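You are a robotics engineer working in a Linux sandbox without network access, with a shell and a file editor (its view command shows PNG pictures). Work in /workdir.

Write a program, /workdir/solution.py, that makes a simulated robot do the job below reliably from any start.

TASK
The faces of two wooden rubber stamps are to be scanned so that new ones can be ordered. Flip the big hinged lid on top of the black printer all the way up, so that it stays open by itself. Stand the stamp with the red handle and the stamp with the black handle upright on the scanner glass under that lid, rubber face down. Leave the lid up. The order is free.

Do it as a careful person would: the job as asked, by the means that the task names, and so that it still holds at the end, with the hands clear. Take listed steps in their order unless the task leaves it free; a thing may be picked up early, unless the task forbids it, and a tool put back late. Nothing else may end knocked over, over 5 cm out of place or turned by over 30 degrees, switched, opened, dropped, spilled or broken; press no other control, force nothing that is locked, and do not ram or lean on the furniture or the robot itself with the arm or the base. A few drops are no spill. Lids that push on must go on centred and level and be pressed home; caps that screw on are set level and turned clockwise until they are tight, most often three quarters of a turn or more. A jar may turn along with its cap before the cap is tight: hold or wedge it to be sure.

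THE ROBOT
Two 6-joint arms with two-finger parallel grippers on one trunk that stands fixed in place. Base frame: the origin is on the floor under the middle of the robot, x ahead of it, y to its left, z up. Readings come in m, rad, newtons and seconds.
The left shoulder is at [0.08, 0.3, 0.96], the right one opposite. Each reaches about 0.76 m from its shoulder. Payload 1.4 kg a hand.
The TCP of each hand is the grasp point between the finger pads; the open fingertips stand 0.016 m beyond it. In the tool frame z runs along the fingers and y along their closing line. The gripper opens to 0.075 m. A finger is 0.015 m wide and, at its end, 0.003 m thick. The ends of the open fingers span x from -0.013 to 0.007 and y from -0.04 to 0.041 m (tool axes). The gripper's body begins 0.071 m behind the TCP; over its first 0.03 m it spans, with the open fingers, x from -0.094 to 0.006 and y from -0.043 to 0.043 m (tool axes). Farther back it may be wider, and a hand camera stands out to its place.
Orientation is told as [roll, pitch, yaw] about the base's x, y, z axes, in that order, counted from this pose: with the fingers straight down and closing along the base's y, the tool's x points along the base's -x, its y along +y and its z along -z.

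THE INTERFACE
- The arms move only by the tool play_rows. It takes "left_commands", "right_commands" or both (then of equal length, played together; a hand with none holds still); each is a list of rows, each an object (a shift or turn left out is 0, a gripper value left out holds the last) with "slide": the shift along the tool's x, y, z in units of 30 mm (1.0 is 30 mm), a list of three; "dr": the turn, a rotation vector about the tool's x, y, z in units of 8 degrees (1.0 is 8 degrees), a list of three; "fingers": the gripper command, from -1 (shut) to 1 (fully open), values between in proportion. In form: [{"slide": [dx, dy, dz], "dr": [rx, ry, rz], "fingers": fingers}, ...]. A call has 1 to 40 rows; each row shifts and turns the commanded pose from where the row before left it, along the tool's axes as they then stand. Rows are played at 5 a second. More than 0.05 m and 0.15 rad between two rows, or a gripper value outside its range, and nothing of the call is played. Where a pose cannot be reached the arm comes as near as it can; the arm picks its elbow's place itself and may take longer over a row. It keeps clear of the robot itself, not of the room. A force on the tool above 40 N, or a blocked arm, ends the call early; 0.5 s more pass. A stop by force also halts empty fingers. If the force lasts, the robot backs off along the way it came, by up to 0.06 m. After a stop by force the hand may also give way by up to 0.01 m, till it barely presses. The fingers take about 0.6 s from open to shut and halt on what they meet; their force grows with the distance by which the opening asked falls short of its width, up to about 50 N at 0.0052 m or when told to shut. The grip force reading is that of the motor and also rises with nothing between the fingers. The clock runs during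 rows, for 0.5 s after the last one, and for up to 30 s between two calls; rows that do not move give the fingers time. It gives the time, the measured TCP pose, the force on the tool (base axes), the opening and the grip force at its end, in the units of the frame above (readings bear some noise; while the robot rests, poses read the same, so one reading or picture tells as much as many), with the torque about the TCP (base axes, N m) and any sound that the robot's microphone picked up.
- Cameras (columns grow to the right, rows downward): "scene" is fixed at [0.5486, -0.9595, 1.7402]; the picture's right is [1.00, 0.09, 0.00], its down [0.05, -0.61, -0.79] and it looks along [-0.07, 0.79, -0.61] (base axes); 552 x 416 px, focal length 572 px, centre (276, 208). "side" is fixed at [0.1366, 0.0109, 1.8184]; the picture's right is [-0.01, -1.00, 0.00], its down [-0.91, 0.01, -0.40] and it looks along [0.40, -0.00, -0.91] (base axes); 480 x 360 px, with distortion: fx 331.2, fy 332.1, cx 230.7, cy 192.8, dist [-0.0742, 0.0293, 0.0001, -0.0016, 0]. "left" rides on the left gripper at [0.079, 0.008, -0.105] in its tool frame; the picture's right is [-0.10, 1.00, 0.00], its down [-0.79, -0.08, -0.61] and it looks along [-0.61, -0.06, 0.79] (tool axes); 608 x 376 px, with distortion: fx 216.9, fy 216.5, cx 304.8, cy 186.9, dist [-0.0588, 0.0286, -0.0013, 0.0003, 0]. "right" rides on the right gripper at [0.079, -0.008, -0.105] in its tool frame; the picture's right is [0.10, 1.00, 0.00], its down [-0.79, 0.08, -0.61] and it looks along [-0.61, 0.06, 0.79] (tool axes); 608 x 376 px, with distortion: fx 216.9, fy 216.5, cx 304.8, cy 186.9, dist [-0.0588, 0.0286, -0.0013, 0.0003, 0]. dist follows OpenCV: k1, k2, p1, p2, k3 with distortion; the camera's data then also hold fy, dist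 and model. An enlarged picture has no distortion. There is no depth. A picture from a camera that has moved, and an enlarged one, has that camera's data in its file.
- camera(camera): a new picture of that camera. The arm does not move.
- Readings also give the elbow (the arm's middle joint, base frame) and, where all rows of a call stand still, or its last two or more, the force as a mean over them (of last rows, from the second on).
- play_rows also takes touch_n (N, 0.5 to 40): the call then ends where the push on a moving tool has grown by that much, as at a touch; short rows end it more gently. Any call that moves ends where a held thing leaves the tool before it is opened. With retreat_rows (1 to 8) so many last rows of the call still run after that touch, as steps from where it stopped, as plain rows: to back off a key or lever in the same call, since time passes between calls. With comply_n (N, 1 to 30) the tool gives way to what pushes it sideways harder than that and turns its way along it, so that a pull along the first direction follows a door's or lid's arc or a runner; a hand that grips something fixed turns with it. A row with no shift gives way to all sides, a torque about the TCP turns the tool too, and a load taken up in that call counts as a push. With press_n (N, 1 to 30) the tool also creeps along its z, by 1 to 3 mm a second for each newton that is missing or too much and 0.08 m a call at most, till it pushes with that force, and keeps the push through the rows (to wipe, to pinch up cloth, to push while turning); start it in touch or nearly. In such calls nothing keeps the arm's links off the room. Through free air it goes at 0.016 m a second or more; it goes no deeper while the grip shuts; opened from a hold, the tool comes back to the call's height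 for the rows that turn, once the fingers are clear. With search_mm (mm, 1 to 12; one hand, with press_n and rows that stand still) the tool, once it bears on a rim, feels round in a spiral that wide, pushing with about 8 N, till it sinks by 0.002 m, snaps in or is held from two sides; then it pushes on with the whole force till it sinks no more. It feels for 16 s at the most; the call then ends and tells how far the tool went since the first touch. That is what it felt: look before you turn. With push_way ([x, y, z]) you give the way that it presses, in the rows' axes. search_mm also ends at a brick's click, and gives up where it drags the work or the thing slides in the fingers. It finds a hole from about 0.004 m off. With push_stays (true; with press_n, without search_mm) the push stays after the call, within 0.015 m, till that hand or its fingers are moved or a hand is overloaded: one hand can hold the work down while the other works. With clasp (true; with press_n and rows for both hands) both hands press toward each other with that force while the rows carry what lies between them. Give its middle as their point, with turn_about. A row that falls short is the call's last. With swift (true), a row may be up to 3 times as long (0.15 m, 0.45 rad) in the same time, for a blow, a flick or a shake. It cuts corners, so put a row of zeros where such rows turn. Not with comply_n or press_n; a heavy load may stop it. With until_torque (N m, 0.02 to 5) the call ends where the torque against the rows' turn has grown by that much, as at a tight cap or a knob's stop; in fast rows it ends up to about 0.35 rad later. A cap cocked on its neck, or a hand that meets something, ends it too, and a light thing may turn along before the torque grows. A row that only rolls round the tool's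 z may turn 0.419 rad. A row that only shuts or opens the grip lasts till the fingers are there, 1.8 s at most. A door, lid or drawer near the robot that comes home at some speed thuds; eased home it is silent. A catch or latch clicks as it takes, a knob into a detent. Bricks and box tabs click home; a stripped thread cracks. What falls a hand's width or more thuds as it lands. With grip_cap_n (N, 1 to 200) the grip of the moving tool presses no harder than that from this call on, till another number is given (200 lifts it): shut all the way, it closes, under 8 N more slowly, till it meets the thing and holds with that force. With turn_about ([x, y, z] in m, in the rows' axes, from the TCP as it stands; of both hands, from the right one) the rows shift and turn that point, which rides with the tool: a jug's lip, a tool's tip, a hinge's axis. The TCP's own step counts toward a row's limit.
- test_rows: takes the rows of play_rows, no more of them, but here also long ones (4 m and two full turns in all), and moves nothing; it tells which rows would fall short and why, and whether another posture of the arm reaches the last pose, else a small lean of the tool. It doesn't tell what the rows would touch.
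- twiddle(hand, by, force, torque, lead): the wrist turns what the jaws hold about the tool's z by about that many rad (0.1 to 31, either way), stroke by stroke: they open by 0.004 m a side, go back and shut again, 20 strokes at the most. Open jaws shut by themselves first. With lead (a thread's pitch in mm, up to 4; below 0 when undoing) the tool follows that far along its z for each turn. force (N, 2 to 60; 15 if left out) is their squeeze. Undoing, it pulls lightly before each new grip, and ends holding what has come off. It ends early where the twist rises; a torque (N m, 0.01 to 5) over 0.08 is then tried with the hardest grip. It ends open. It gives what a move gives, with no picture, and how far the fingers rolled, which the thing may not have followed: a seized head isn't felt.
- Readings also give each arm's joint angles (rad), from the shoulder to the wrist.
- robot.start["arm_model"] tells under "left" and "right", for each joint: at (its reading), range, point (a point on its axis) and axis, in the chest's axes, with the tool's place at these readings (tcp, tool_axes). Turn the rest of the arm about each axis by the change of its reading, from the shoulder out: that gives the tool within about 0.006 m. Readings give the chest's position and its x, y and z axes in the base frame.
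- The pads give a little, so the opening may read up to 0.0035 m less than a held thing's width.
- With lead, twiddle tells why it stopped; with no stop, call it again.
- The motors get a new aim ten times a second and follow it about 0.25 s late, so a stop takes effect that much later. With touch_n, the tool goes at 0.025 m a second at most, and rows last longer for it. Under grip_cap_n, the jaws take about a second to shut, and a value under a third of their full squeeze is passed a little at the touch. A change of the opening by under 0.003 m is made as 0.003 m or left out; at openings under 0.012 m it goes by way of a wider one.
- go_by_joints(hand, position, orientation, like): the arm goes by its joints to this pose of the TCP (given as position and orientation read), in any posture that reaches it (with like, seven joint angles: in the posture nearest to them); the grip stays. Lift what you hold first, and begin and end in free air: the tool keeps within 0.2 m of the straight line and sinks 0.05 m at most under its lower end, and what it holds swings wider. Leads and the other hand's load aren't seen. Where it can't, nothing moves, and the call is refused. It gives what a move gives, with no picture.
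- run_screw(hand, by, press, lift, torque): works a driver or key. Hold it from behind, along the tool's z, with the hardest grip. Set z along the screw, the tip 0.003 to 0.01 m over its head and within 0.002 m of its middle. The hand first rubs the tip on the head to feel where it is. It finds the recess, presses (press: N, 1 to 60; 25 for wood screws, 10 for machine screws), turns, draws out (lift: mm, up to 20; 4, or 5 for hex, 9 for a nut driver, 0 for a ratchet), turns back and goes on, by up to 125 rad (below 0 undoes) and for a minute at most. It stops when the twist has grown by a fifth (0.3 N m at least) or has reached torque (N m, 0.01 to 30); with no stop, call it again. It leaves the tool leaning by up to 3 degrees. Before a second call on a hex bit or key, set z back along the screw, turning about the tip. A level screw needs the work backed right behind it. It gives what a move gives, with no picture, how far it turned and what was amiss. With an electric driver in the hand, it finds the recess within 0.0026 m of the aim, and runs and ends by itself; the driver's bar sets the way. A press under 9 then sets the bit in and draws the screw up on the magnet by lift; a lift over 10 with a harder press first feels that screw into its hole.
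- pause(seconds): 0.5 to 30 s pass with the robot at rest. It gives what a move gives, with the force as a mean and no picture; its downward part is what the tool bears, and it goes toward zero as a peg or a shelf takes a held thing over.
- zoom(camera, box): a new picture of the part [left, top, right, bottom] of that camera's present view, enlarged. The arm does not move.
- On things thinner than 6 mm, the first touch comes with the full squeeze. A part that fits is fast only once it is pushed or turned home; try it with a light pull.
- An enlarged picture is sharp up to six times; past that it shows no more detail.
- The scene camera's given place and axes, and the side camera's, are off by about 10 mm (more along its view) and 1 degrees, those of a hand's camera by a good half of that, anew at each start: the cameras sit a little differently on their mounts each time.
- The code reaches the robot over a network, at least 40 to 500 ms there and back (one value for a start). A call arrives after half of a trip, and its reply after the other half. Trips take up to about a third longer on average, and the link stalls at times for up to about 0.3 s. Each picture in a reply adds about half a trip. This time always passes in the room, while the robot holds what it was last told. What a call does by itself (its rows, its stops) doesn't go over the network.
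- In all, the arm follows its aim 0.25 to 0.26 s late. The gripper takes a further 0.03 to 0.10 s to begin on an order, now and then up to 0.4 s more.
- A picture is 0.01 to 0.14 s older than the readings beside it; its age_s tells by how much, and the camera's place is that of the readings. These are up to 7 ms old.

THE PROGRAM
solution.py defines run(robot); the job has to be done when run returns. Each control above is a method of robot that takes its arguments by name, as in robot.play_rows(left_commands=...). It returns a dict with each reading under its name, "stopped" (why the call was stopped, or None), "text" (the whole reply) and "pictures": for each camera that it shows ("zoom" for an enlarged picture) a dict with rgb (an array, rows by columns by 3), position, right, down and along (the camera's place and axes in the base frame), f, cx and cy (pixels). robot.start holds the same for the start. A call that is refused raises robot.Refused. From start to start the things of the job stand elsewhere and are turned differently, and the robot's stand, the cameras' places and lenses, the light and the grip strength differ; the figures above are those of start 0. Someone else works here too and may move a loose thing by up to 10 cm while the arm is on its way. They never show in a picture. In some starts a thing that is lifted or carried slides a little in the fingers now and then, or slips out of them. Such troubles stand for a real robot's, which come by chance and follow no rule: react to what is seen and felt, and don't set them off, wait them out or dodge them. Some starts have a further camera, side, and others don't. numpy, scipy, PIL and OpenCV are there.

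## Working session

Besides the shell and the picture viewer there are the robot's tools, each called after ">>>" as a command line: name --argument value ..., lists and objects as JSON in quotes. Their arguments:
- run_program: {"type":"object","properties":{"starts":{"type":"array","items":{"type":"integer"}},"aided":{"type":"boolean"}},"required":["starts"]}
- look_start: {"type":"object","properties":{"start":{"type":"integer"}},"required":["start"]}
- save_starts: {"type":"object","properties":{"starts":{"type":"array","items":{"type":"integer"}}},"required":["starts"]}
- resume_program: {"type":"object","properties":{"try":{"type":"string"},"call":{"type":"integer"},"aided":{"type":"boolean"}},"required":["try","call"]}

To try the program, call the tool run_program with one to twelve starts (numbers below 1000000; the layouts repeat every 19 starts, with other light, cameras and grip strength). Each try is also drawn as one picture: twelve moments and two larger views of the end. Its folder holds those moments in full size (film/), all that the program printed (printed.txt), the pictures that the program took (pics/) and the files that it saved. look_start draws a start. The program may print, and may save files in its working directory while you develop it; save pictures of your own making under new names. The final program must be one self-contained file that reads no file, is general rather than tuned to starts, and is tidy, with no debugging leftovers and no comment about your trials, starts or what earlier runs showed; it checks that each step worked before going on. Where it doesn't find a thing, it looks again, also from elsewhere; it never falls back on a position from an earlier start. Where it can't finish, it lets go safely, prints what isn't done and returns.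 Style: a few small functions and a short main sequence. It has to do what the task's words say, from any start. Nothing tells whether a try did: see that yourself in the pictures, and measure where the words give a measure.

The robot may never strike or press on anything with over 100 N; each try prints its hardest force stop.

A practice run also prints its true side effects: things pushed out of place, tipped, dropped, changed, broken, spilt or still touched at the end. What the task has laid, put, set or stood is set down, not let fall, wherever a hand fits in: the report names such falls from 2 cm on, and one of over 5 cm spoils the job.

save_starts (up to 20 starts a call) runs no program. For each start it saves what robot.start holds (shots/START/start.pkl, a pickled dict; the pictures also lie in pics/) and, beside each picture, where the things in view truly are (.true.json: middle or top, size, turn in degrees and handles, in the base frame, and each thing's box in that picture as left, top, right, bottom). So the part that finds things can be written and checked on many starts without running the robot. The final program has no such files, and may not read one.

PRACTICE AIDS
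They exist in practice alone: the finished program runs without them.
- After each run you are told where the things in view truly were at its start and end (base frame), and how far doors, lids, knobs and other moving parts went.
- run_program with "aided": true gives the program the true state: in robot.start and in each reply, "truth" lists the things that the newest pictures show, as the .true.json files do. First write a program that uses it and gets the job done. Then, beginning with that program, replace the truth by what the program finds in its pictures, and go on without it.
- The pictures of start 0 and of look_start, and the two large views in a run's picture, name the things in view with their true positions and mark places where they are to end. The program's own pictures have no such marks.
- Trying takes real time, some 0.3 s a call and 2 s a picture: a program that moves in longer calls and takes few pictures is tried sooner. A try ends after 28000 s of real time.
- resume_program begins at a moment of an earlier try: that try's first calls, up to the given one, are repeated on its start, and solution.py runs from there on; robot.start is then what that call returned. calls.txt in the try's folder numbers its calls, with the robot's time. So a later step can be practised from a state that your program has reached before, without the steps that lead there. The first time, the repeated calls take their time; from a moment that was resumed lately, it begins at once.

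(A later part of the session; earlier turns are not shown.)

```bash
cd /workdir; cmp dev/main.py solution.py && echo same; wc -l solution.py; ls runs | tail -30; cat solution.py
```

```text
same
761 solution.py
042_start2503
042_start75
043_start2500
044_start2008
044_start2500
045_start2007
045_start2008
045_start2500
045_start2503
045_start2506
045_start2510
046_start3000
046_start3001
046_start3002
046_start3003
046_start3004
046_start3005
046_start3006
046_start3007
046_start3008
046_start3009
047_start3010
047_start3011
047_start3012
047_start3013
047_start3014
047_start3015
047_start3016
047_start3017
047_start3018
"""Flips the printer's scanner lid up and stands both rubber stamps on the glass.

The left hand's camera finds the lid's label and the stamps by colour and fits their known shapes
to the outlines. The right hand feels for the lid's edge and lifts it with one fingertip. The left
hand carries each stamp by its knob. Lengths are in m, angles in degrees.
"""
import itertools
from collections import namedtuple

import cv2
import numpy as np
from scipy.optimize import least_squares
from scipy.spatial.transform import Rotation

UP = np.array([0.0, 0.0, 1.0])
DESK, GLASS, LID = 0.72, 0.842, 0.864  # heights of the three surfaces

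# The printer's frame has its origin in the middle of the shut lid's top front edge.
LABEL_AT, LABEL_HALF = np.array([0.031, 0.11, 0.0]), (0.025, 0.0175, 0.0)
GLASS_AT, GLASS_HALF = np.array([0.124, 0.0, GLASS - LID]), (0.105, 0.13, 0.0)
BODY_AT, BODY_HALF = np.array([0.142, -0.032, -0.07]), (0.144, 0.182, 0.074)
HINGE = 0.255

# A stamp's wooden block, and how far its knob's ridge and its rubber face lie from the block's middle.
BLOCK_HALF, TO_KNOB, TO_FACE = (0.0248, 0.012, 0.0066), 0.043, 0.0115
HANDLE = [(0.0066, 0.0057), (0.03, 0.0046), (TO_KNOB, 0.0121), (0.0565, 0.0073)]  # heights and radii

# In the tool's frame: joint springs, the pads' middle, and balls (x, y, z, radius) around the low parts.
STIFFNESS = np.array([80.0, 80.0, 80.0, 10.0, 10.0, 10.0])
PADS, OPEN = np.array([-0.003, 0.0, 0.0]), 0.046
LOWER_TIP, SHUT_TIPS = np.array([-0.003, 0.03, 0.016]), np.array([0.0, 0.0, 0.016])
GRASP_TILT = 63  # at more tilt than this the camera would meet the desk
SEEKING, LIFTING = (-18, 65, -87), (-18, 80, -87)  # heading, tilt and roll of the hand at the lid
HAND = np.array([[0, 0.025, 0.016, 0.01], [0, -0.025, 0.016, 0.01], [0, 0.035, -0.05, 0.028],
                 [0, -0.035, -0.05, 0.028], [0.085, 0.008, -0.113, 0.04]])

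COLOURS = {"red", "black"}
Stamp = namedtuple("Stamp", "colour middle axes")


class Unfinished(Exception):
    """A step that could not be done."""


# ---------------------------------------------------------------- geometry

def spin(order, angles):
    return Rotation.from_euler(order, angles, degrees=True).as_matrix()


def aim(yaw, tilt, roll=0):
    """Tool axes with the fingers tilted from straight down toward the heading yaw."""
    return spin("ZY", [yaw, -tilt]) @ np.diag([-1.0, 1.0, -1.0]) @ spin("z", roll)


def heading(yaw):
    return spin("z", yaw)[:, 0]


def corners(half):
    return np.array(list(itertools.product((-1, 1), repeat=3))) * half


def rings(profile):
    return np.array([radius * heading(yaw) + height * UP for height, radius in profile for yaw in range(0, 360, 15)])


STAMP_PARTS = [corners(BLOCK_HALF), rings(HANDLE[:2]), rings(HANDLE[1:])]
STANDING = [spin("z", yaw) for yaw in range(0, 180, 45)]
LYING = [spin("z", yaw) @ tip for tip in (spin("x", 90), spin("y", 107)) for yaw in range(0, 360, 45)]


def stands(stamp):
    return stamp.axes[2, 2] > 0.9


def box_distance(points, middle, half):
    return np.linalg.norm((np.abs(points - middle) - half).clip(0), axis=-1)


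class Frame:
    """A level frame, given by its origin and its heading."""

    def __init__(self, origin=(0, 0, 0), yaw=0.0):
        self.origin, self.yaw, self.axes = np.array(origin, float), yaw, spin("z", yaw)

    def world(self, points):
        return self.origin + np.asarray(points) @ self.axes.T

    def local(self, points):
        return (points - self.origin) @ self.axes


# ---------------------------------------------------------------- the arms

class Arm:
    """One arm. Its moves place the tool point `tip` and are told in the axes of `frame`."""

    def __init__(self, robot, hand):
        self.robot, self.hand, self.reading = robot, hand, robot.start
        model, chest = robot.start["arm_model"][hand], np.array(robot.start["chest position"])
        free = np.ptp(model["range"], axis=1) > 0
        self.zero, self.range = np.array(model["at"])[free], np.array(model["range"])[free]
        self.pivots = np.array(model["point"])[free] + chest
        self.shafts = np.array([a / np.linalg.norm(a) for a in np.array(model["axis"])[free]])
        self.rest = chest + model["tcp"], Rotation.from_matrix(np.transpose(model["tool_axes"])).as_matrix()
        self.frame, self.tip, self.lens_shift = Frame(), PADS, np.zeros(3)
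        self.command = self.pose()
        self.goal, self.turn = self.command

    def pose(self):
        place, angles = self.reading[self.hand + "_position"], self.reading[self.hand + "_orientation"]
        return np.array(place), spin("xyz", np.degrees(angles)) @ aim(0, 0)

    def at(self):
        place, axes = self.pose()
        return self.frame.local(place + axes @ self.tip)

    def facing(self):
        """The level direction in which the fingers point."""
        return heading(np.degrees(np.arctan2(self.turn[1, 2], self.turn[0, 2])))

    def width(self):
        return self.reading[self.hand + "_gripper_width"]

    def holds(self):
        return self.width() > 0.006

    def force(self):
        return self.reading[self.hand + "_ft_force"] @ self.frame.axes

    def bearing(self, point):
        x, y, _ = point - self.pivots[0]
        return np.degrees(np.arctan2(y, x))

    def forward(self, joints):
        """The tip's place, the tool's axes, and how both change with each joint."""
        turn, shift, pivots, shafts = np.eye(3), np.zeros(3), [], []
        for pivot, shaft, angle in zip(self.pivots, self.shafts, joints - self.zero):
            pivots.append(turn @ pivot + shift)
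            shafts.append(turn @ shaft)
            turn = turn @ cv2.Rodrigues(shaft * angle)[0]
            shift = pivots[-1] - turn @ pivot
        axes = turn @ self.rest[1]
        place = turn @ self.rest[0] + shift + axes @ self.tip
        return place, axes, np.hstack([np.cross(shafts, place - pivots), 0.2 * np.array(shafts)]).T

    def solve(self, point, axes):
        """Joint angles that bring the tip nearest to a pose, and by how much they miss it."""
        joints = self.zero
        for _ in range(100):
            place, turn, rates = self.forward(joints)
            miss = np.r_[point - place, 0.2 * Rotation.from_matrix(axes @ turn.T).as_rotvec()]
            if np.linalg.norm(miss) < 1e-4:
                break
            change = rates.T @ np.linalg.solve(rates @ rates.T + 1e-4 * np.eye(6), miss)
            joints = np.clip(joints + change * min(1, 0.4 / np.abs(change).max()), *(self.range + [0.005, -0.005]).T)
        return joints, np.linalg.norm(miss)

    def reaches(self, point, axes):
        """Whether the arm gets there with its elbow well bent; a stretched arm does not hold still."""
        joints, miss = self.solve(point, axes)
        return miss < 0.001 and joints[2] > np.radians(50)

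    def strain(self, point, axes):
        """A cost, in m, for a pose that is out of reach or folds the arm onto itself."""
        joints, miss = self.solve(point, axes)
        return 2 * miss + max(joints[2] - np.radians(157), 0) ** 2

    def move(self, point, turn=None, push=(0, 0, 0), step=0.03, opening=None, **options):
        """Goes straight to a pose, with the soft joints wound up so that the tip pushes with `push` N there."""
        self.goal, self.turn = point, self.turn if turn is None else self.frame.axes @ turn
        joints, _ = self.solve(self.frame.world(point), self.turn)
        joints = joints + self.frame.axes @ push @ self.forward(joints)[2][:3] / STIFFNESS
        place, axes, _ = self.forward(np.clip(joints, *(self.range + [0.005, -0.005]).T))
        return self.play(self.rows_to(place - axes @ self.tip, axes, step), opening, **options)

    def rows_to(self, place, axes, step):
        """Rows that take the command to a pose. They are rounded, and each makes up for the rounding before it."""
        here, held = self.command
        count = max(np.linalg.norm(place - here) / step, Rotation.from_matrix(held.T @ axes).magnitude() / 0.12)
        rows = []
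        for left in range(int(np.clip(np.ceil(count), 1, 40)), 0, -1):
            slide = ((place - here) @ held / left / 0.03).round(2)
            twist = (Rotation.from_matrix(held.T @ axes).as_rotvec(degrees=True) / left / 8).round(2)
            here, held = here + held @ slide * 0.03, held @ Rotation.from_rotvec(8 * twist, degrees=True).as_matrix()
            rows.append({"slide": slide.tolist(), "dr": twist.tolist()})
        self.command = here, held
        return rows

    def stand_by(self, point, yaw, tilt, opening=None):
        """Goes to a pose in free air, drawn back toward the shoulder as far as the arm needs."""
        places = [point - back * heading(self.bearing(point)) for back in np.arange(0, 0.2, 0.015)]
        self.move(next((p for p in places if self.reaches(p, aim(yaw, tilt))), point), aim(yaw, tilt), opening=opening)

    def play(self, rows, opening=None, **options):
        """Plays rows, and tells whether they ran to their end."""
        if opening is not None:
            rows[0]["fingers"] = 2 * opening / 0.075 - 1
        self.reading = self.robot.play_rows(**{self.hand + "_commands": rows}, **options)
        short = self.reading["stopped"] or "out of reach" in self.reading["text"]
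        if short:
            self.command = self.pose()
        return not short

    def grip(self, opening, **options):
        self.play([{}, {}], opening, **options)

    def look(self, box=None):
        if box is None:
            picture = self.robot.camera(camera=self.hand)["pictures"][self.hand]
        else:
            picture = self.robot.zoom(camera=self.hand, box=box)["pictures"]["zoom"]
        return View(picture, self.lens_shift)


# ---------------------------------------------------------------- seeing

class View:
    """A picture with its camera's place, and its colours freed of their cast."""

    def __init__(self, picture, lens_shift):
        self.axes = np.array([picture["right"], picture["down"], picture["along"]])
        self.place = picture["position"] + lens_shift @ self.axes
        self.focal, self.bend = picture["f"], np.array(picture.get("dist", np.zeros(5)), float)
        self.lens = np.array([[self.focal, 0, picture["cx"]], [0, picture.get("fy", self.focal), picture["cy"]], [0, 0, 1]])
        rgb = cv2.GaussianBlur(picture["rgb"].astype(np.float32), (0, 0), 0.8) + 4
        usable = rgb[(rgb.max(2) > 30) & (rgb.max(2) < 245)]
        self.rgb = rgb / np.median(usable / usable[:, 1:2], axis=0)
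        self.size = np.array(rgb.shape[1::-1])
        red, green, blue = self.rgb.transpose(2, 0, 1)
        warmth, hue = (red - blue) / (red + 5), (green - blue) / np.maximum(red - blue, 1)
        self.woodiness = ((warmth - 0.2) / 0.3).clip(0, 1) * (hue > 0.27) * (hue < 0.62) * (red > 30)
        self.wood, self.red = self.woodiness > 0.62, (warmth > 0.39) & (hue <= 0.27) & (red > 30)

    def flat(self, pixels):
        return cv2.undistortPoints(np.array(pixels, float).reshape(-1, 1, 2), self.lens, self.bend)[:, 0]

    def ray(self, pixel):
        way = np.append(self.flat(pixel), 1) @ self.axes
        return way / np.linalg.norm(way)

    def on_level(self, pixel, height):
        way = self.ray(pixel)
        return self.place + way * (height - self.place[2]) / min(way[2], -0.02)

    def pixels(self, points):
        seen = (np.reshape(points, (-1, 3)) - self.place) @ self.axes.T
        return cv2.projectPoints(seen, np.zeros(3), np.zeros(3), self.lens, self.bend)[0][:, 0]

    def scale(self, point):
        """Pixels to the metre at a point."""
        return self.focal / max((point - self.place) @ self.axes[2], 0.02)

    def patch(self, point, radius):
        """Mask of the pixels that look at a ball."""
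        mask = np.zeros(self.wood.shape, np.uint8)
        middle = self.pixels(point)[0].clip(-9999, 9999).astype(int)
        return cv2.circle(mask, middle.tolist(), int(radius * self.scale(point)) + 1, 1, -1) > 0

    def ring(self, outline, near, far):
        """Mask of a band round an outline."""
        outside = cv2.fillConvexPoly(np.ones(self.wood.shape, np.uint8), cv2.convexHull(outline), 0)
        distance = cv2.distanceTransform(outside, cv2.DIST_L2, 3)
        return (distance > near) & (distance <= far)

    def box(self, point, radius):
        """A part of the picture, of the picture's own shape, that holds a ball."""
        half = self.size / self.size[1] * np.clip(radius * self.scale(point), self.size[1] / 12, self.size[1] / 2)
        middle = self.pixels(point)[0].clip(half, self.size - half)
        return np.r_[middle - half, middle + half].round().astype(int).tolist()

    def fit(self, outline, half, middle, poses):
        """Fits a box to the convex parts of an outline. Gives its middle, its axes and the misfit in m."""
        hull = cv2.convexHull(outline)
        rim = self.flat([p for p in outline[::1 + len(outline) // 160] if (p > 0).all() and (p < self.size - 1).all()
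                         and cv2.pointPolygonTest(hull, p.tolist(), True) < 2])

        def placed(x, pose):
            return x[:3], Rotation.from_euler("zxy", x[3:]).as_matrix() @ pose

        def gaps(x, pose):
            place, axes = placed(x, pose)
            seen = (place + corners(half) @ axes.T - self.place) @ self.axes.T
            shape = seen[:, :2] / seen[:, 2:].clip(0.01)
            shape = shape[cv2.convexHull(shape.astype(np.float32), returnPoints=False)[:, 0]]
            normals = (np.roll(shape, -1, 0) - shape)[:, ::-1] * [1, -1]
            normals /= np.linalg.norm(normals, axis=1, keepdims=True) + 1e-12
            outside = (rim @ normals.T - (shape * normals).sum(1)).max(1) * self.focal - 1
            return np.r_[outside / 1.5, x[4:] / 0.05]

        tries = [(least_squares(gaps, np.r_[middle, 0, 0, 0], args=(pose,), loss="soft_l1", max_nfev=40,
                                x_scale=[0.01] * 3 + [0.1] * 3), pose) for pose in poses]
        best, pose = min(tries, key=lambda t: t[0].cost)
        return *placed(best.x, pose), 1.5 * np.abs(best.fun).mean() / self.scale(best.x[:3])

    def match(self, middle, axes, reach):
        """Shifts a stamp's block to where its outline lies best on the wood's, and gives its middle."""
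        margin = int(reach * self.scale(middle))
        wood, best = np.pad(self.woodiness.astype(np.float32), margin), (-1, middle)
        for share in 1 + np.linspace(-1, 1, 11) * reach / np.linalg.norm(middle - self.place):
            place = self.place + share * (middle - self.place)
< truncated lines 336-483 >
...d.sum() > 0.3 * red.size else "black", middle, axes)
        if best > 0.8:
            break
    return stamp


def stamps_in_view(arm, place, within):
    """The stamps that are seen near a place and on its level, by colour."""
    view, stamps = arm.look(), []
    for outline in outlines(view.wood, 30):
        guess = view.on_level(outline.mean(0), place[2])
        area = cv2.contourArea(outline) / view.scale(guess) ** 2
        around = view.rgb[view.ring(outline, 3, 8)]
        if np.linalg.norm(guess - place) < within and 1e-4 < area < 5e-3 and np.mean(around[:, 2] > 0.65 * around[:, 0]) > 0.55:
            stamps.append(measure_stamp(arm.look(view.box(guess + 0.012 * UP, 0.06)), guess))
    stamps = [s for s in stamps if s and abs(s.middle[2] - place[2]) < 0.06]
    return {s.colour: s for s in sorted(stamps, key=lambda s: -np.linalg.norm(s.middle - place))}


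def follow(arm, stamp, leans=(0,)):
    """Finds a stamp again near where it is expected, leaning aside by one of the angles, whatever is behind it; or None."""
    view = arm.look(arm.look().box(stamp.middle + 0.02 * stamp.axes[:, 2], 0.055))
    poses = [Rotation.from_rotvec(lean * arm.facing(), degrees=True).as_matrix() @ stamp.axes for lean in leans]
    score, middle, axes = max((view.snap(view.match(stamp.middle, p, 0.028), p) for p in poses), key=lambda fit: fit[0])
    return Stamp(stamp.colour, middle, axes) if score > 0.55 else None


def survey(arm, stations, place, within, wanted, expected=()):
    """The stamps round a place by colour, looked for from one station after another until the wanted ones are seen."""
    stamps, place = {}, place + TO_FACE * UP
    for point, yaw, tilt in stations:
        arm.stand_by(point, yaw, tilt, opening=0)
        stamps = stamps_in_view(arm, place, within) | stamps
        stamps |= {s.colour: s for s in [follow(arm, s) for s in expected if s.colour not in stamps] if s}
        if wanted <= set(stamps):
            break
    return {c: s._replace(middle=np.append(s.middle[:2], place[2])) for c, s in stamps.items()}


def survey_desk(arm, wanted):
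    stations = [((0.36, 0.26, 0.99), -10, 20), ((0.48, 0.25, 0.99), -15, 22), ((0.33, 0.15, 1.0), -30, 12),
                ((0.42, 0.36, 1.0), 10, 15), ((0.42, 0.0, 1.02), -50, 15)]
    return survey(arm, stations, np.array([0.5, 0.18, DESK]), 0.4, wanted)


def survey_glass(arm, spot, stamps):
    yaw = arm.bearing(spot)
    stations = [(spot - back * heading(yaw + swing) + height * UP, yaw + swing, tilt)
                for swing, back, height, tilt in [(0, 0.11, 0.18, 40), (-25, 0.11, 0.14, 45), (15, 0.17, 0.18, 30)]]
    wanted = COLOURS - {c for c, s in stamps.items() if s.middle[2] < GLASS}
    return survey(arm, stations, spot, 0.2, wanted, [s for s in stamps.values() if s.middle[2] > GLASS])


def lid_stands(arm, printer):
    """Whether the upright lid is seen, dark before the wall."""
    upper = printer.world([HINGE - 0.02, 0.08, 0.18])
    arm.move([0.42, 0.28, 1.05], aim(arm.bearing(upper) + 18, 58), opening=0)
    view = arm.look()
    return np.median(view.rgb[view.patch(upper, 0.02)]) < 0.5 * np.percentile(view.rgb, 70)


# ---------------------------------------------------------------- the lid

def touch_top(arm, y):
    """Height at which the fingertip comes to rest on the shut lid."""
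    arm.move([0.035, y, 0.045], aim(*SEEKING))
    arm.move([0.035, y, -0.035], step=0.006)
    top = arm.at()[2]
    arm.move([0.035, y, top + 0.03], step=0.015)
    return top


def touch_edge(arm, y, top):
    """Creeps toward the lid's front edge. Gives where it is, or None if the lid stands open."""
    arm.move([-0.055, y, top + 0.025], aim(*SEEKING), step=0.015, opening=0.06)
    arm.move([-0.046, y, top - 0.014], step=0.015)
    for x in np.arange(-0.036, 0.045, 0.004):
        arm.move([x, y, top - 0.014], step=0.003)
        if x - arm.at()[0] > 0.0052:
            return arm.at()[0]
    return None


def prise_lid(arm, y, top, edge):
    """Slides the fingertip squarely into the slot under the lid and twists it, so that the catch gives without a jerk."""
    arm.move([edge + 0.005, y, top - 0.055], step=0.004)
    if arm.at()[2] < top - 0.033:
        return False
    arm.move(arm.at(), push=(8, 0, -2), step=0.004)
    seat = arm.at()[2]
    arm.move(arm.at(), aim(*LIFTING), push=(10, 0, 0), step=0.008)
    for lift in np.arange(5, 18, 2):
        for roll, push in (-90, (10, 0, 0)), (-65, (10, 0, 0)), (-35, (10, 0, 2)), (-35, (8, 0, lift)):
            x, _, z = arm.at()
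            arm.move([x, y, z], aim(0, 88, roll), push=push, step=0.008)
            if arm.at()[2] > seat + 0.025:
                return True
    arm.move(arm.at(), aim(*LIFTING), step=0.008)
    return False


def lid_angle(arm, hinge):
    """The angle of a lid that rests on the fingertip."""
    x, _, z = arm.at() - hinge
    return np.degrees(np.arctan2(z, -x) + np.arcsin(0.018 / np.hypot(x, z)))


def under_lid(hinge, angle, radius):
    return hinge + spin("y", angle) @ [-radius, 0, -0.018]


def swing_lid(arm, hinge, radius, until):
    """Pushes the lid round its hinge from below, as hard as it needs, with the hand ever more in line with the arm."""
    last = [12 + arm.bearing(arm.frame.world(under_lid(hinge, 80, radius))) - arm.frame.yaw, 100, -90]
    force = 3
    for _ in range(20):
        angle = min(lid_angle(arm, hinge) + 12, until + 4)
        share = np.clip((angle - 25) / 50, 0, 1)
        turn = aim(*((1 - share) * np.array(LIFTING) + share * np.array(last)))
        arm.move(under_lid(hinge, angle, radius), turn, push=force * spin("y", angle)[:, 2], step=0.012)
        force = np.clip(force + 0.3 * (angle - lid_angle(arm, hinge)), 0, 25)
        if lid_angle(arm, hinge) > until:
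            return


def ease_home(arm, hinge):
    """Eases the lid against its stop, and tells whether the stop was felt as a jump in lag and force."""
    (_, y, z), efforts = arm.at(), []
    for x in hinge[0] + np.arange(-0.043, 0.006, 0.002):
        moved = arm.move([x, y, z], step=0.001)
        efforts.append((x - arm.at()[0]) / 0.0025 - arm.force()[0] / 12)
        if not moved or efforts[-1] > np.median(efforts) + 1:
            return lid_angle(arm, hinge) > 81
    return False


def raise_lid(arm, hinge):
    """Lifts the loose lid's edge, then gets well under the lid with shut fingers and pushes it upright."""
    if lid_angle(arm, hinge) < 20:
        arm.move(arm.at(), aim(*LIFTING), push=(4, 0, 4), step=0.012)
        arm.move(under_lid(hinge, lid_angle(arm, hinge) + 3, 0.215), push=(2, 0, 6), step=0.012)
        swing_lid(arm, hinge, 0.21, 21)
    arm.move([hinge[0] - 0.28, *arm.at()[1:]], aim(*LIFTING), step=0.015)
    arm.tip, hinge = SHUT_TIPS, hinge - [0, 0.02, 0]
    arm.move(under_lid(hinge, 9, 0.28), opening=0)
    arm.move(under_lid(hinge, 12, 0.2), step=0.015)
    swing_lid(arm, hinge, 0.18, 70)
    return ease_home(arm, hinge)


def open_lid(arm, watcher, printer):
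    """Opens the lid with a hand that is turned on its side, while the other hand's camera checks the result."""
    arm.move([0.42, -0.2, 0.97], aim(0, 50, -45), opening=0.06)
    arm.frame, arm.tip = printer, LOWER_TIP
    middle = np.interp(printer.origin[0], [0.49, 0.59], [-0.04, -0.085])
    top, front, stops = touch_top(arm, middle), 0.0, 0
    for y in middle + np.array([0, -0.015, 0.015, -0.025, 0.025]):
        edge = touch_edge(arm, y, top)
        front = front if edge is None else edge
        if edge is None or prise_lid(arm, y, top, edge):
            stops += raise_lid(arm, np.array([front + HINGE, y, top]))
        arm.move(arm.at() - [0.06, 0, 0], step=0.012)
        arm.tip = LOWER_TIP
        arm.move([-0.06, y, top + 0.12], aim(*SEEKING))
        if stops and (stops > 1 or lid_stands(watcher, printer)):
            break
    arm.frame, arm.tip = Frame(), PADS
    arm.move([0.38, -0.32, 1.0], aim(0, 35))
    if stops < 2 and not lid_stands(watcher, printer):
        raise Unfinished("the lid is not up, and no stamp is on the glass")


# ---------------------------------------------------------------- the stamps

def plan_spot(arm, printer, taken):
    """A free place on the glass, nearer its rim the farther off it is, and the least tilt of the hand that reaches it."""
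    for tilt in range(46, 72, 2):
        x = GLASS_HALF[0] - np.interp(tilt, [46, 62], [0.06, 0.044])
        y = GLASS_HALF[1] - np.interp(tilt, [46, 64, 70], [0.062, 0.054, 0.044])
        spots = printer.world([GLASS_AT + [dx, dy, 0] for dx in np.arange(0.004 - x, x, 0.004)
                               for dy in np.arange(y - (0 if taken else 0.058), -y, -0.004)])
        way = heading(arm.bearing(printer.world(GLASS_AT + [-x, y, 0])))
        for other in taken:
            ahead, aside = (spots - other) @ way, (spots - other) @ np.cross(UP, way)
            spots = spots[np.hypot(ahead.clip(None, 0), aside) > 0.069]
        spot = spots[np.argmin(spots @ way)]
        if arm.reaches(spot + 0.08 * UP, aim(arm.bearing(spot), tilt)):
            break
    return spot, tilt


def plan_grasp(arm, printer, stamp, tilt, others):
    """A score for the room that hand and arm have at a stamp, and the heading that gives them most."""
    knob, best = stamp.middle + TO_KNOB * UP, (-1, 0)
    for swing in range(-72, 73, 12):
        yaw = arm.bearing(knob) + swing
        balls = knob + HAND[:, :3] @ aim(yaw, tilt).T
        room = [box_distance(printer.local(balls), BODY_AT, BODY_HALF)]
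        room += [box_distance(balls, other.middle + 0.022 * UP, (0.022, 0.022, 0.034)) for other in others]
        strain = arm.strain(knob + 0.03 * UP - 0.02 * heading(yaw), aim(yaw, tilt))
        best = max(best, (min((room - HAND[:, 3]).min(), 0) - 1e-4 * abs(swing) - strain, yaw))
    return best


def plan_move(arm, printer, stamp, stamps):
    """A score for taking this stamp next, with its colour, its spot on the glass and the hand's tilt there."""
    others = [other for other in stamps.values() if other is not stamp]
    spot, tilt = plan_spot(arm, printer, [other.middle - TO_FACE * UP for other in others if other.middle[2] > GLASS])
    return plan_grasp(arm, printer, stamp, min(tilt, GRASP_TILT), others)[0], stamp.colour, spot, tilt


def approach(arm, printer, stamp, tilt, others):
    """Looks at a stamp from above, then takes the open hand to just short of it. Gives the stamp, or None if it has gone."""
    yaw, place = arm.bearing(stamp.middle), stamp.middle
    arm.stand_by(place + 0.15 * UP - 0.02 * heading(yaw), yaw, 25, opening=0.06)
    seen = stamps_in_view(arm, place, 0.15)
    stamp = seen.pop(stamp.colour, None)
    if not stamp or not stands(stamp) or np.linalg.norm(stamp.middle - place) > 0.05:
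        return None
    yaw = plan_grasp(arm, printer, stamp, tilt, (others | seen).values())[1]
    before = stamp.middle + TO_KNOB * stamp.axes[:, 2] + 0.03 * UP - 0.02 * heading(yaw)
    arrived = arm.move(before + 0.06 * UP, aim(yaw, tilt)) and arm.move(before, step=0.015)
    return stamp if arrived else None


def close_in(arm, stamp):
    """Brings the open fingers round a stamp's knob, looking again at every step. Gives the stamp, or None."""
    goal = arm.goal
    for slack in (0, 1, 1, 1.3, 1.6, 2):
        stamp = follow(arm, stamp)
        if not stamp or not stands(stamp):
            return None
        miss = stamp.middle + (TO_KNOB - 0.001) * stamp.axes[:, 2] - arm.at()
        if np.linalg.norm(miss @ arm.turn / [0.0035, 0.003, 0.006]) < slack:
            return stamp
        goal = goal + miss
        arm.move(goal + 0.03 * UP - 0.02 * arm.facing(), step=0.015, opening=OPEN)
        arm.move(goal, step=0.01)
    return None


def set_down(arm, goal):
    """Lowers the held stamp toward `goal`, and past it, until the surface bears it and the hand no longer follows."""
    arm.move(goal + 0.018 * UP, step=0.005)
    arm.move(goal - 0.006 * UP, step=0.003)
    for depth in np.arange(0.01, 0.04, 0.004):
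        before = arm.at()[2]
        arm.move(goal - depth * UP, step=0.004)
        if before - arm.at()[2] < 0.0015 and arm.at()[2] - arm.goal[2] > 0.013:
            break


def carry(arm, stamp, spot, tilt):
    """Takes the stamp between the fingers to a spot on the glass. Gives it as it stands there, or None if it was lost."""
    arm.grip(0.03)
    arm.grip(0, grip_cap_n=25)
    way, start, axes = heading(arm.bearing(spot)), arm.at(), arm.pose()[1]
    goal = spot + (start[2] - (GLASS if start[2] > GLASS else DESK) + 0.003) * UP
    rise = np.append((start - 0.02 * heading(arm.bearing(start)))[:2], goal[2] + 0.04)
    for point, turn in [(start + 0.03 * UP, None), (rise, None), (goal - 0.11 * way + 0.04 * UP, aim(arm.bearing(spot), tilt)),
                        (goal - 0.035 * way + 0.035 * UP, None)]:
        if not arm.holds():
            return None
        arm.move(point, turn, step=0.015)
    change = arm.pose()[1] @ axes.T
    unslid = stamp._replace(middle=arm.at() + change @ (stamp.middle - start), axes=change @ stamp.axes)
    if arm.holds():
        set_down(arm, goal + unslid.middle - (follow(arm, unslid, (0, -15, 15)) or unslid).middle)
    return unslid._replace(middle=spot + TO_FACE * UP) if arm.holds() else None


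def withdraw(arm):
    """Opens the fingers and takes the hand up and away."""
    arm.grip(OPEN)
    arm.move(arm.at() + 0.045 * UP - 0.035 * arm.facing(), step=0.008)
    arm.move(np.append(arm.at()[:2], 1.0))


def place_stamps(arm, printer):
    """Moves stamps to the glass until both are seen standing where they were set down."""
    stamps, spots, placed = {}, {}, set()
    for _ in range(8):
        stamps |= survey_desk(arm, COLOURS - placed)
        moves = [plan_move(arm, printer, s, stamps) for c, s in stamps.items() if c not in placed and stands(s)]
        if not moves:
            break
        _, colour, spot, tilt = max(moves, key=lambda move: move[0])
        stamp = approach(arm, printer, stamps.pop(colour), min(tilt, GRASP_TILT), stamps)
        stamp = stamp and close_in(arm, stamp)
        stamp = stamp and carry(arm, stamp, spot, tilt)
        if stamp:
            stamps[colour], spots[colour] = stamp, spot
        withdraw(arm)
        seen = survey_glass(arm, spot, stamps)
        placed = {c for c in spots.keys() & seen if stands(seen[c]) and np.linalg.norm(seen[c].middle - spots[c]) < 0.05}
        stamps |= {c: seen[c] for c in seen.keys() - placed}
        if placed == COLOURS:
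            return
    raise Unfinished("not standing on the glass: the stamp with the " + " and the ".join(COLOURS - placed) + " handle")


def run(robot):
    left, right = Arm(robot, "left"), Arm(robot, "right")
    try:
        calibrate_camera(left)
        printer = find_printer(left)
        left.move([0.36, 0.3, 1.0], aim(-10, 20))
        open_lid(right, left, printer)
        place_stamps(left, printer)
    except (Unfinished, robot.Refused) as reason:
        print("Not done:", reason)
    left.move([0.38, 0.3, 1.02], aim(0, 30))
```

```bash
cd /workdir; ls runs/047_start3012 runs/047_start3012/pics | head -120; cat runs/047_start3012/printed.txt; cat dev/wrap.py
```

```text
runs/047_start3012:
calls.txt
film
film.png
pics
printed.txt
solution.py

runs/047_start3012/pics:
000_left.json
000_left.png
000_right.json
000_right.png
000_scene.json
000_scene.png
000_side.json
000_side.png
002_left.json
002_left.png
004_left.json
004_left.png
007_left.json
007_left.png
009_left.json
009_left.png
011_left.json
011_left.png
012_zoom.json
012_zoom.png
093_left.json
093_left.png
096_left.json
096_left.png
099_left.json
099_left.png
100_zoom.json
100_zoom.png
101_zoom.json
101_zoom.png
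102_zoom.json
102_zoom.png
104_left.json
104_left.png
105_zoom.json
105_zoom.png
109_left.json
109_left.png
110_zoom.json
110_zoom.png
113_left.json
113_left.png
114_zoom.json
114_zoom.png
117_left.json
117_left.png
118_zoom.json
118_zoom.png
127_left.json
127_left.png
128_zoom.json
128_zoom.png
130_left.json
130_left.png
131_zoom.json
131_zoom.png
134_left.json
134_left.png
136_left.json
136_left.png
137_zoom.json
137_zoom.png
138_zoom.json
138_zoom.png
139_zoom.json
139_zoom.png
141_left.json
141_left.png
142_zoom.json
142_zoom.png
146_left.json
146_left.png
147_zoom.json
147_zoom.png
150_left.json
150_left.png
151_zoom.json
151_zoom.png
154_left.json
154_left.png
155_zoom.json
155_zoom.png
163_left.json
163_left.png
164_zoom.json
164_zoom.png
167_left.json
167_left.png
168_zoom.json
168_zoom.png
170_left.json
170_left.png
172_left.json
172_left.png
173_zoom.json
173_zoom.png
174_zoom.json
174_zoom.png
175_zoom.json
175_zoom.png
177_left.json
177_left.png
178_zoom.json
178_zoom.png
182_left.json
182_left.png
183_zoom.json
183_zoom.png
186_left.json
186_left.png
187_zoom.json
Not done: not standing on the glass: the stamp with the red and the black handle


import sys as _sys, pickle as _pickle
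np.set_printoptions(precision=4, suppress=True, linewidth=220)
_LOG = open("log.txt", "w")
def _say(*a): print(*a, file=_LOG, flush=True)
def _truth(r):
    out = []
    for t in r.get("truth", []) or []:
        if t["name"] == "scanner lid": out.append(f"lid {t['now']} piv {t['pivot'][:2]}")
        if "stamp" in t["name"]: out.append(f"{t['name'][:4]} {t['centre']} y{t['yaw']:.0f} t{t['tilt']}")
    return " | ".join(out)
_play = Arm.play
def _logged_play(self, rows, opening=None, **options):
    f = _sys._getframe(2); cmd = self.command
    while f.f_code.co_name in ("_faulty", "p", "move"): f = f.f_back
    ok = _play(self, rows, opening, **options)
    r = self.reading; p, R = self.pose()
    _say(f"{f.f_code.co_name[:10]}:{f.f_lineno} t{r['t']:.0f}", self.at(), "e", np.round(1000 * (p - cmd[0]), 1), np.round(np.degrees(Rotation.from_matrix(R @ cmd[1].T).as_rotvec())), "F", np.round(r[self.hand + "_ft_force"]), "w", self.width(), "el%.0f" % np.degrees(r[self.hand + "_joint angles"][3]), (r["stopped"] or "")[:90] + (" OUT-OF-REACH" if "out of reach" in r["text"] else ""), _truth(r))
    return ok
Arm.play = _logged_play
def _spy(name, show):
    g = globals(); f = g[name]
    def w(*a, **k):
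        out = f(*a, **k); _say("==", name, show(out, *a)); return out
    g[name] = w
_spy("calibrate_camera", lambda o, a: np.round(1000 * a.lens_shift, 1))
_spy("printer_frame", lambda o, *a: (o.origin, round(o.yaw, 1)))
_spy("plan_spot", lambda o, *a: o)
_spy("survey_desk", lambda o, *a: {k: v.middle for k, v in o.items()})
_spy("survey_glass", lambda o, *a: {k: v.middle for k, v in o.items()})
_spy("follow", lambda o, a, s, *_: (_scores(),) + (o and (o.colour, "shift", np.round(1000 * (o.middle - s.middle), 1), "knob-pads in tool", np.round(1000 * (o.middle + TO_KNOB * o.axes[:, 2] - a.at()) @ a.turn, 1)) or ()))
_snap = View.snap; _SC = []
def _logged_snap(self, m, a):
    o = _snap(self, m, a); _SC.append(round(float(o[0]), 2)); return o
View.snap = _logged_snap
def _scores():
    s = sorted(_SC)[::-1][:2]; _SC.clear(); return s
_spy("measure_stamp", lambda o, *a: (_scores(), o and (o.colour, o.middle, o.axes[:, 2].round(2))))
_spy("plan_grasp", lambda o, arm, p, s, *a: (s.colour, round(o[0], 4), round(o[1] - arm.bearing(s.middle))))
for _n in ("touch_top", "touch_edge", "prise_lid", "raise_lid", "lid_stands"): _spy(_n, lambda o, *a: o)
_spy("close_in", lambda o, *a: bool(o))
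_spy("approach", lambda o, *a: bool(o))
_spy("carry", lambda o, *a: bool(o))
```

```bash
cd /workdir; sed -n 330,490p solution.py
```

```text
                                  borderMode=cv2.BORDER_REPLICATE) for side in (-2, 2))
        jumps = np.where(wooden[:, None], (inner - outer)[..., 3].clip(0), np.linalg.norm((inner - outer)[..., :3], axis=2))
        best = np.arange(len(lines)), (jumps * (1 - 0.5 * steps ** 2)).argmax(1)
        return lines[best], (jumps[best] / 0.3).clip(0, 1)

    def snap(self, middle, axes):
        """Pulls a stamp's outline onto the edges near it. Gives the share of it that they bear out, its middle and its axes."""
        for reach in np.array([0.005, 0.004, 0.003, 0.002, 0.002]) * self.scale(middle):
            points, normals, wooden = self.silhouette(middle, axes)
            if min(wooden.sum(), (~wooden).sum()) < 5:
                return 0, middle, axes
            edges, trust = self.edges(self.pixels(middle + points @ axes.T), normals, wooden, reach)

            def gaps(x):
                moved = self.pixels(middle + x[:3] + points @ (cv2.Rodrigues(x[3:])[0] @ axes).T)
                return np.r_[trust * ((moved - edges) * normals).sum(1), x[3:] / 0.05]

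            best = least_squares(gaps, np.zeros(6), loss="cauchy", f_scale=reach / 8, x_scale=[0.01] * 3 + [0.2] * 3, max_nfev=15)
            middle, axes = middle + best.x[:3], cv2.Rodrigues(best.x[3:])[0] @ axes
        good = (np.abs(best.fun[:-3]) < 0.0007 * self.scale(middle) * trust) & (trust > 0.5)
        return (good[wooden].mean() + good[~wooden].mean()) / 2, middle, axes


def outlines(mask, least, thinnest=3):
    """Outlines of the mask's patches of at least that many pixels, without thin spurs, the largest first."""
    brush = cv2.getStructuringElement(cv2.MORPH_ELLIPSE if thinnest > 3 else cv2.MORPH_RECT, (thinnest, thinnest))
    mask = cv2.morphologyEx(mask.astype(np.uint8), cv2.MORPH_OPEN, brush)
    found = cv2.findContours(mask, cv2.RETR_EXTERNAL, cv2.CHAIN_APPROX_NONE)[0]
    return sorted((c[:, 0] for c in found if cv2.contourArea(c) >= least), key=cv2.contourArea, reverse=True)


def calibrate_camera(arm):
    """Measures how the camera sits on its mount, from the open fingertips seen against the wall."""
    for yaw in (10, 25, 0):
        arm.move([0.42, 0.33, 1.0], aim(yaw, 65), opening=0.075)
        view, (place, axes) = arm.look(), arm.pose()
        tips = place + np.array([[0.005, -0.039, 0.016], [0.005, 0.039, 0.016]]) @ axes.T
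        across = []
        for u, v in view.pixels(tips).astype(int):
            window = view.rgb[v - 30:v + 30, u - 30:u + 30, 1]
            rows, columns = np.nonzero(window < (np.median(window[0]) + window.min()) / 2)
            end = rows <= rows.min() + 2
            way = view.ray([u - 30 + columns[end].mean(), v - 30 + rows.min()])
            across.append(np.eye(3) - np.outer(way, way))
        shift = np.linalg.solve(sum(across), sum(a @ (tip - view.place) for a, tip in zip(across, tips)))
        if np.linalg.norm(shift) < 0.02 and np.linalg.norm(across[0] @ (tips[0] - view.place - shift)) < 0.002:
            arm.lens_shift = view.axes @ shift
            return


def find_label(view):
    """The outline of the bright label with the orange heading on the black lid, or None."""
    red, _, blue = view.rgb.transpose(2, 0, 1)
    orange = blue < 0.75 * red
    for level in (130, 100, 170, 75):
        for outline in outlines(red > level, 20):
            area = cv2.contourArea(outline) / view.scale(view.on_level(outline.mean(0), LID)) ** 2
            if 1.5e-4 < area < 4e-3:
                inside, around = view.ring(outline, -1, 0), view.ring(outline, 2, 4 + len(outline) / 40)
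                on_black = np.percentile(red[around], 80) < 0.5 * np.median(red[inside]) and orange[around].mean() < 0.1
                if on_black and 0.1 < orange[inside].mean() < 0.6:
                    return outline
    return None


def printer_frame(arm, middle, axes):
    """The printer's frame from the label's fitted pose, whose lean shows the error in the hand's own."""
    yaw = (np.degrees(np.arctan2(axes[1, 0], axes[0, 0])) + 90) % 180 - 90
    level = Rotation.align_vectors([UP], [axes[:, 2]])[0].as_matrix()
    origin = arm.at() + level @ (middle - arm.at()) - spin("z", yaw) @ LABEL_AT
    return Frame([origin[0], origin[1], LID], yaw)


def find_printer(arm):
    """Spots the label from afar and then measures it from close by."""
    for place, yaw, tilt in [((0.42, 0.22, 1.05), -30, 45), ((0.42, 0.08, 1.08), -25, 40), ((0.45, 0.3, 1.1), 0, 35),
                             ((0.42, 0.0, 1.1), -50, 45)]:
        arm.stand_by(place, yaw, tilt)
        view = arm.look()
        outline = find_label(view)
        if outline is None:
            continue
        label = view.on_level(outline.mean(0), LID)
        yaw = arm.bearing(label)
        arm.stand_by(label - 0.03 * heading(yaw) + 0.1 * UP, yaw, 38)
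        view = arm.look()
        outline = find_label(view)
        if outline is None:
            continue
        label = view.on_level(outline.mean(0), LID)
        view = arm.look(view.box(label, 0.045))
        outline = find_label(view)
        if outline is not None:
            middle, axes, misfit = view.fit(outline, LABEL_HALF, label, [spin("z", a) for a in (-30, 0, 30)])
            if misfit < 0.0006:
                return printer_frame(arm, middle, axes)
    raise Unfinished("the printer's lid was not found")


def stamp_poses(view, place):
    """Fits of a stamp at rest, first standing and then lying, to the wood that is seen in the direction of `place`."""
    distance, thick = np.linalg.norm(place - view.place), int(0.0035 * view.scale(place)) | 1
    for poses, thinnest, handicap in (STANDING, 3, 0), (STANDING, thick, 0), (LYING, 3, 0.07):
        found = outlines(view.wood, 1e-4 * view.scale(place) ** 2, thinnest)
        for outline in sorted(found, key=lambda o: np.linalg.norm(o.mean(0) - view.pixels(place)))[:1]:
            guess = view.place + view.ray(outline.mean(0)) * distance
            for pose in poses:
                middle, axes, misfit = view.fit(outline, BLOCK_HALF, guess, [pose])
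                if misfit < 0.001 and np.linalg.norm(middle - guess) < 0.5 * distance:
                    score, middle, axes = view.snap(middle, axes)
                    if axes[2, 2] > 0.9 or -0.42 < axes[2, 2] < 0.15:
                        yield score - handicap, middle, axes


def measure_stamp(view, place):
    """The stamp whose block is seen in the direction of `place`, or None."""
    best, stamp = 0.6, None
    for score, middle, axes in stamp_poses(view, place):
        if score > best:
            red = view.red[view.patch(middle + TO_KNOB * axes[:, 2], 0.009)]
            best, stamp = score, Stamp("red" if red.sum() > 0.3 * red.size else "black", middle, axes)
        if best > 0.8:
            break
    return stamp


def stamps_in_view(arm, place, within):
    """The stamps that are seen near a place and on its level, by colour."""
    view, stamps = arm.look(), []
    for outline in outlines(view.wood, 30):
        guess = view.on_level(outline.mean(0), place[2])
        area = cv2.contourArea(outline) / view.scale(guess) ** 2
        around = view.rgb[view.ring(outline, 3, 8)]
        if np.linalg.norm(guess - place) < within and 1e-4 < area < 5e-3 and np.mean(around[:, 2] > 0.65 * around[:, 0]) > 0.55:
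            stamps.append(measure_stamp(arm.look(view.box(guess + 0.012 * UP, 0.06)), guess))
    stamps = [s for s in stamps if s and abs(s.middle[2] - place[2]) < 0.06]
    return {s.colour: s for s in sorted(stamps, key=lambda s: -np.linalg.norm(s.middle - place))}


def follow(arm, stamp, leans=(0,)):
    """Finds a stamp again near where it is expected, leaning aside by one of the angles, whatever is behind it; or None."""
    view = arm.look(arm.look().box(stamp.middle + 0.02 * stamp.axes[:, 2], 0.055))
    poses = [Rotation.from_rotvec(lean * arm.facing(), degrees=True).as_matrix() @ stamp.axes for lean in leans]
    score, middle, axes = max((view.snap(view.match(stamp.middle, p, 0.028), p) for p in poses), key=lambda fit: fit[0])
    return Stamp(stamp.colour, middle, axes) if score > 0.55 else None


def survey(arm, stations, place, within, wanted, expected=()):
    """The stamps round a place by colour, looked for from one station after another until the wanted ones are seen."""
    stamps, place = {}, place + TO_FACE * UP
    for point, yaw, tilt in stations:
        arm.stand_by(point, yaw, tilt, opening=0)
        stamps = stamps_in_view(arm, place, within) | stamps
        stamps |= {s.colour: s for s in [follow(arm, s) for s in expected if s.colour not in stamps] if s}
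        if wanted <= set(stamps):
            break
    return {c: s._replace(middle=np.append(s.middle[:2], place[2])) for c, s in stamps.items()}


def survey_desk(arm, wanted):
    stations = [((0.36, 0.26, 0.99), -10, 20), ((0.48, 0.25, 0.99), -15, 22), ((0.33, 0.15, 1.0), -30, 12),
```

```bash
cd /workdir; cat dev/main.py dev/wrap.py > solution.py; python - <<'E'
from PIL import Image
import glob
fs=['099_left','100_zoom','101_zoom','102_zoom','104_left','105_zoom','109_left','110_zoom','113_left','114_zoom','117_left','118_zoom']
ims=[Image.open(f'runs/047_start3012/pics/{f}.png').convert('RGB').resize((456,282)) for f in fs]
W=Image.new('RGB',(456*3,282*4))
for i,m in enumerate(ims): W.paste(m,(456*(i%3),282*(i//3)))
W.save('/tmp/m.png')
E
sed -n 95,135p runs/047_start3012/calls.txt | cut -c1-200
```

```text
95 124.4 s zoom
96 125.8 s play_rows
97 127.2 s play_rows
98 127.3 s camera
99 127.4 s zoom
100 128.8 s play_rows
101 130.8 s play_rows
102 132.0 s play_rows
103 134.2 s play_rows
104 136.1 s play_rows
105 138.9 s play_rows
106 139.0 s camera
107 139.1 s zoom
108 142.5 s play_rows
109 142.6 s camera
110 142.7 s zoom
111 145.5 s play_rows
112 145.6 s camera
113 148.1 s play_rows
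114 148.1 s camera
115 148.3 s zoom
116 148.5 s zoom
117 148.7 s zoom
118 151.1 s play_rows
119 151.1 s camera
120 151.3 s zoom
121 153.2 s play_rows
122 154.8 s play_rows
123 154.8 s camera
124 154.9 s zoom
125 156.2 s play_rows
126 157.6 s play_rows
127 157.6 s camera
128 157.7 s zoom
129 159.2 s play_rows
130 160.6 s play_rows
131 160.6 s camera
132 160.7 s zoom
133 162.6 s play_rows
134 164.8 s play_rows
135 166.2 s play_rows
```

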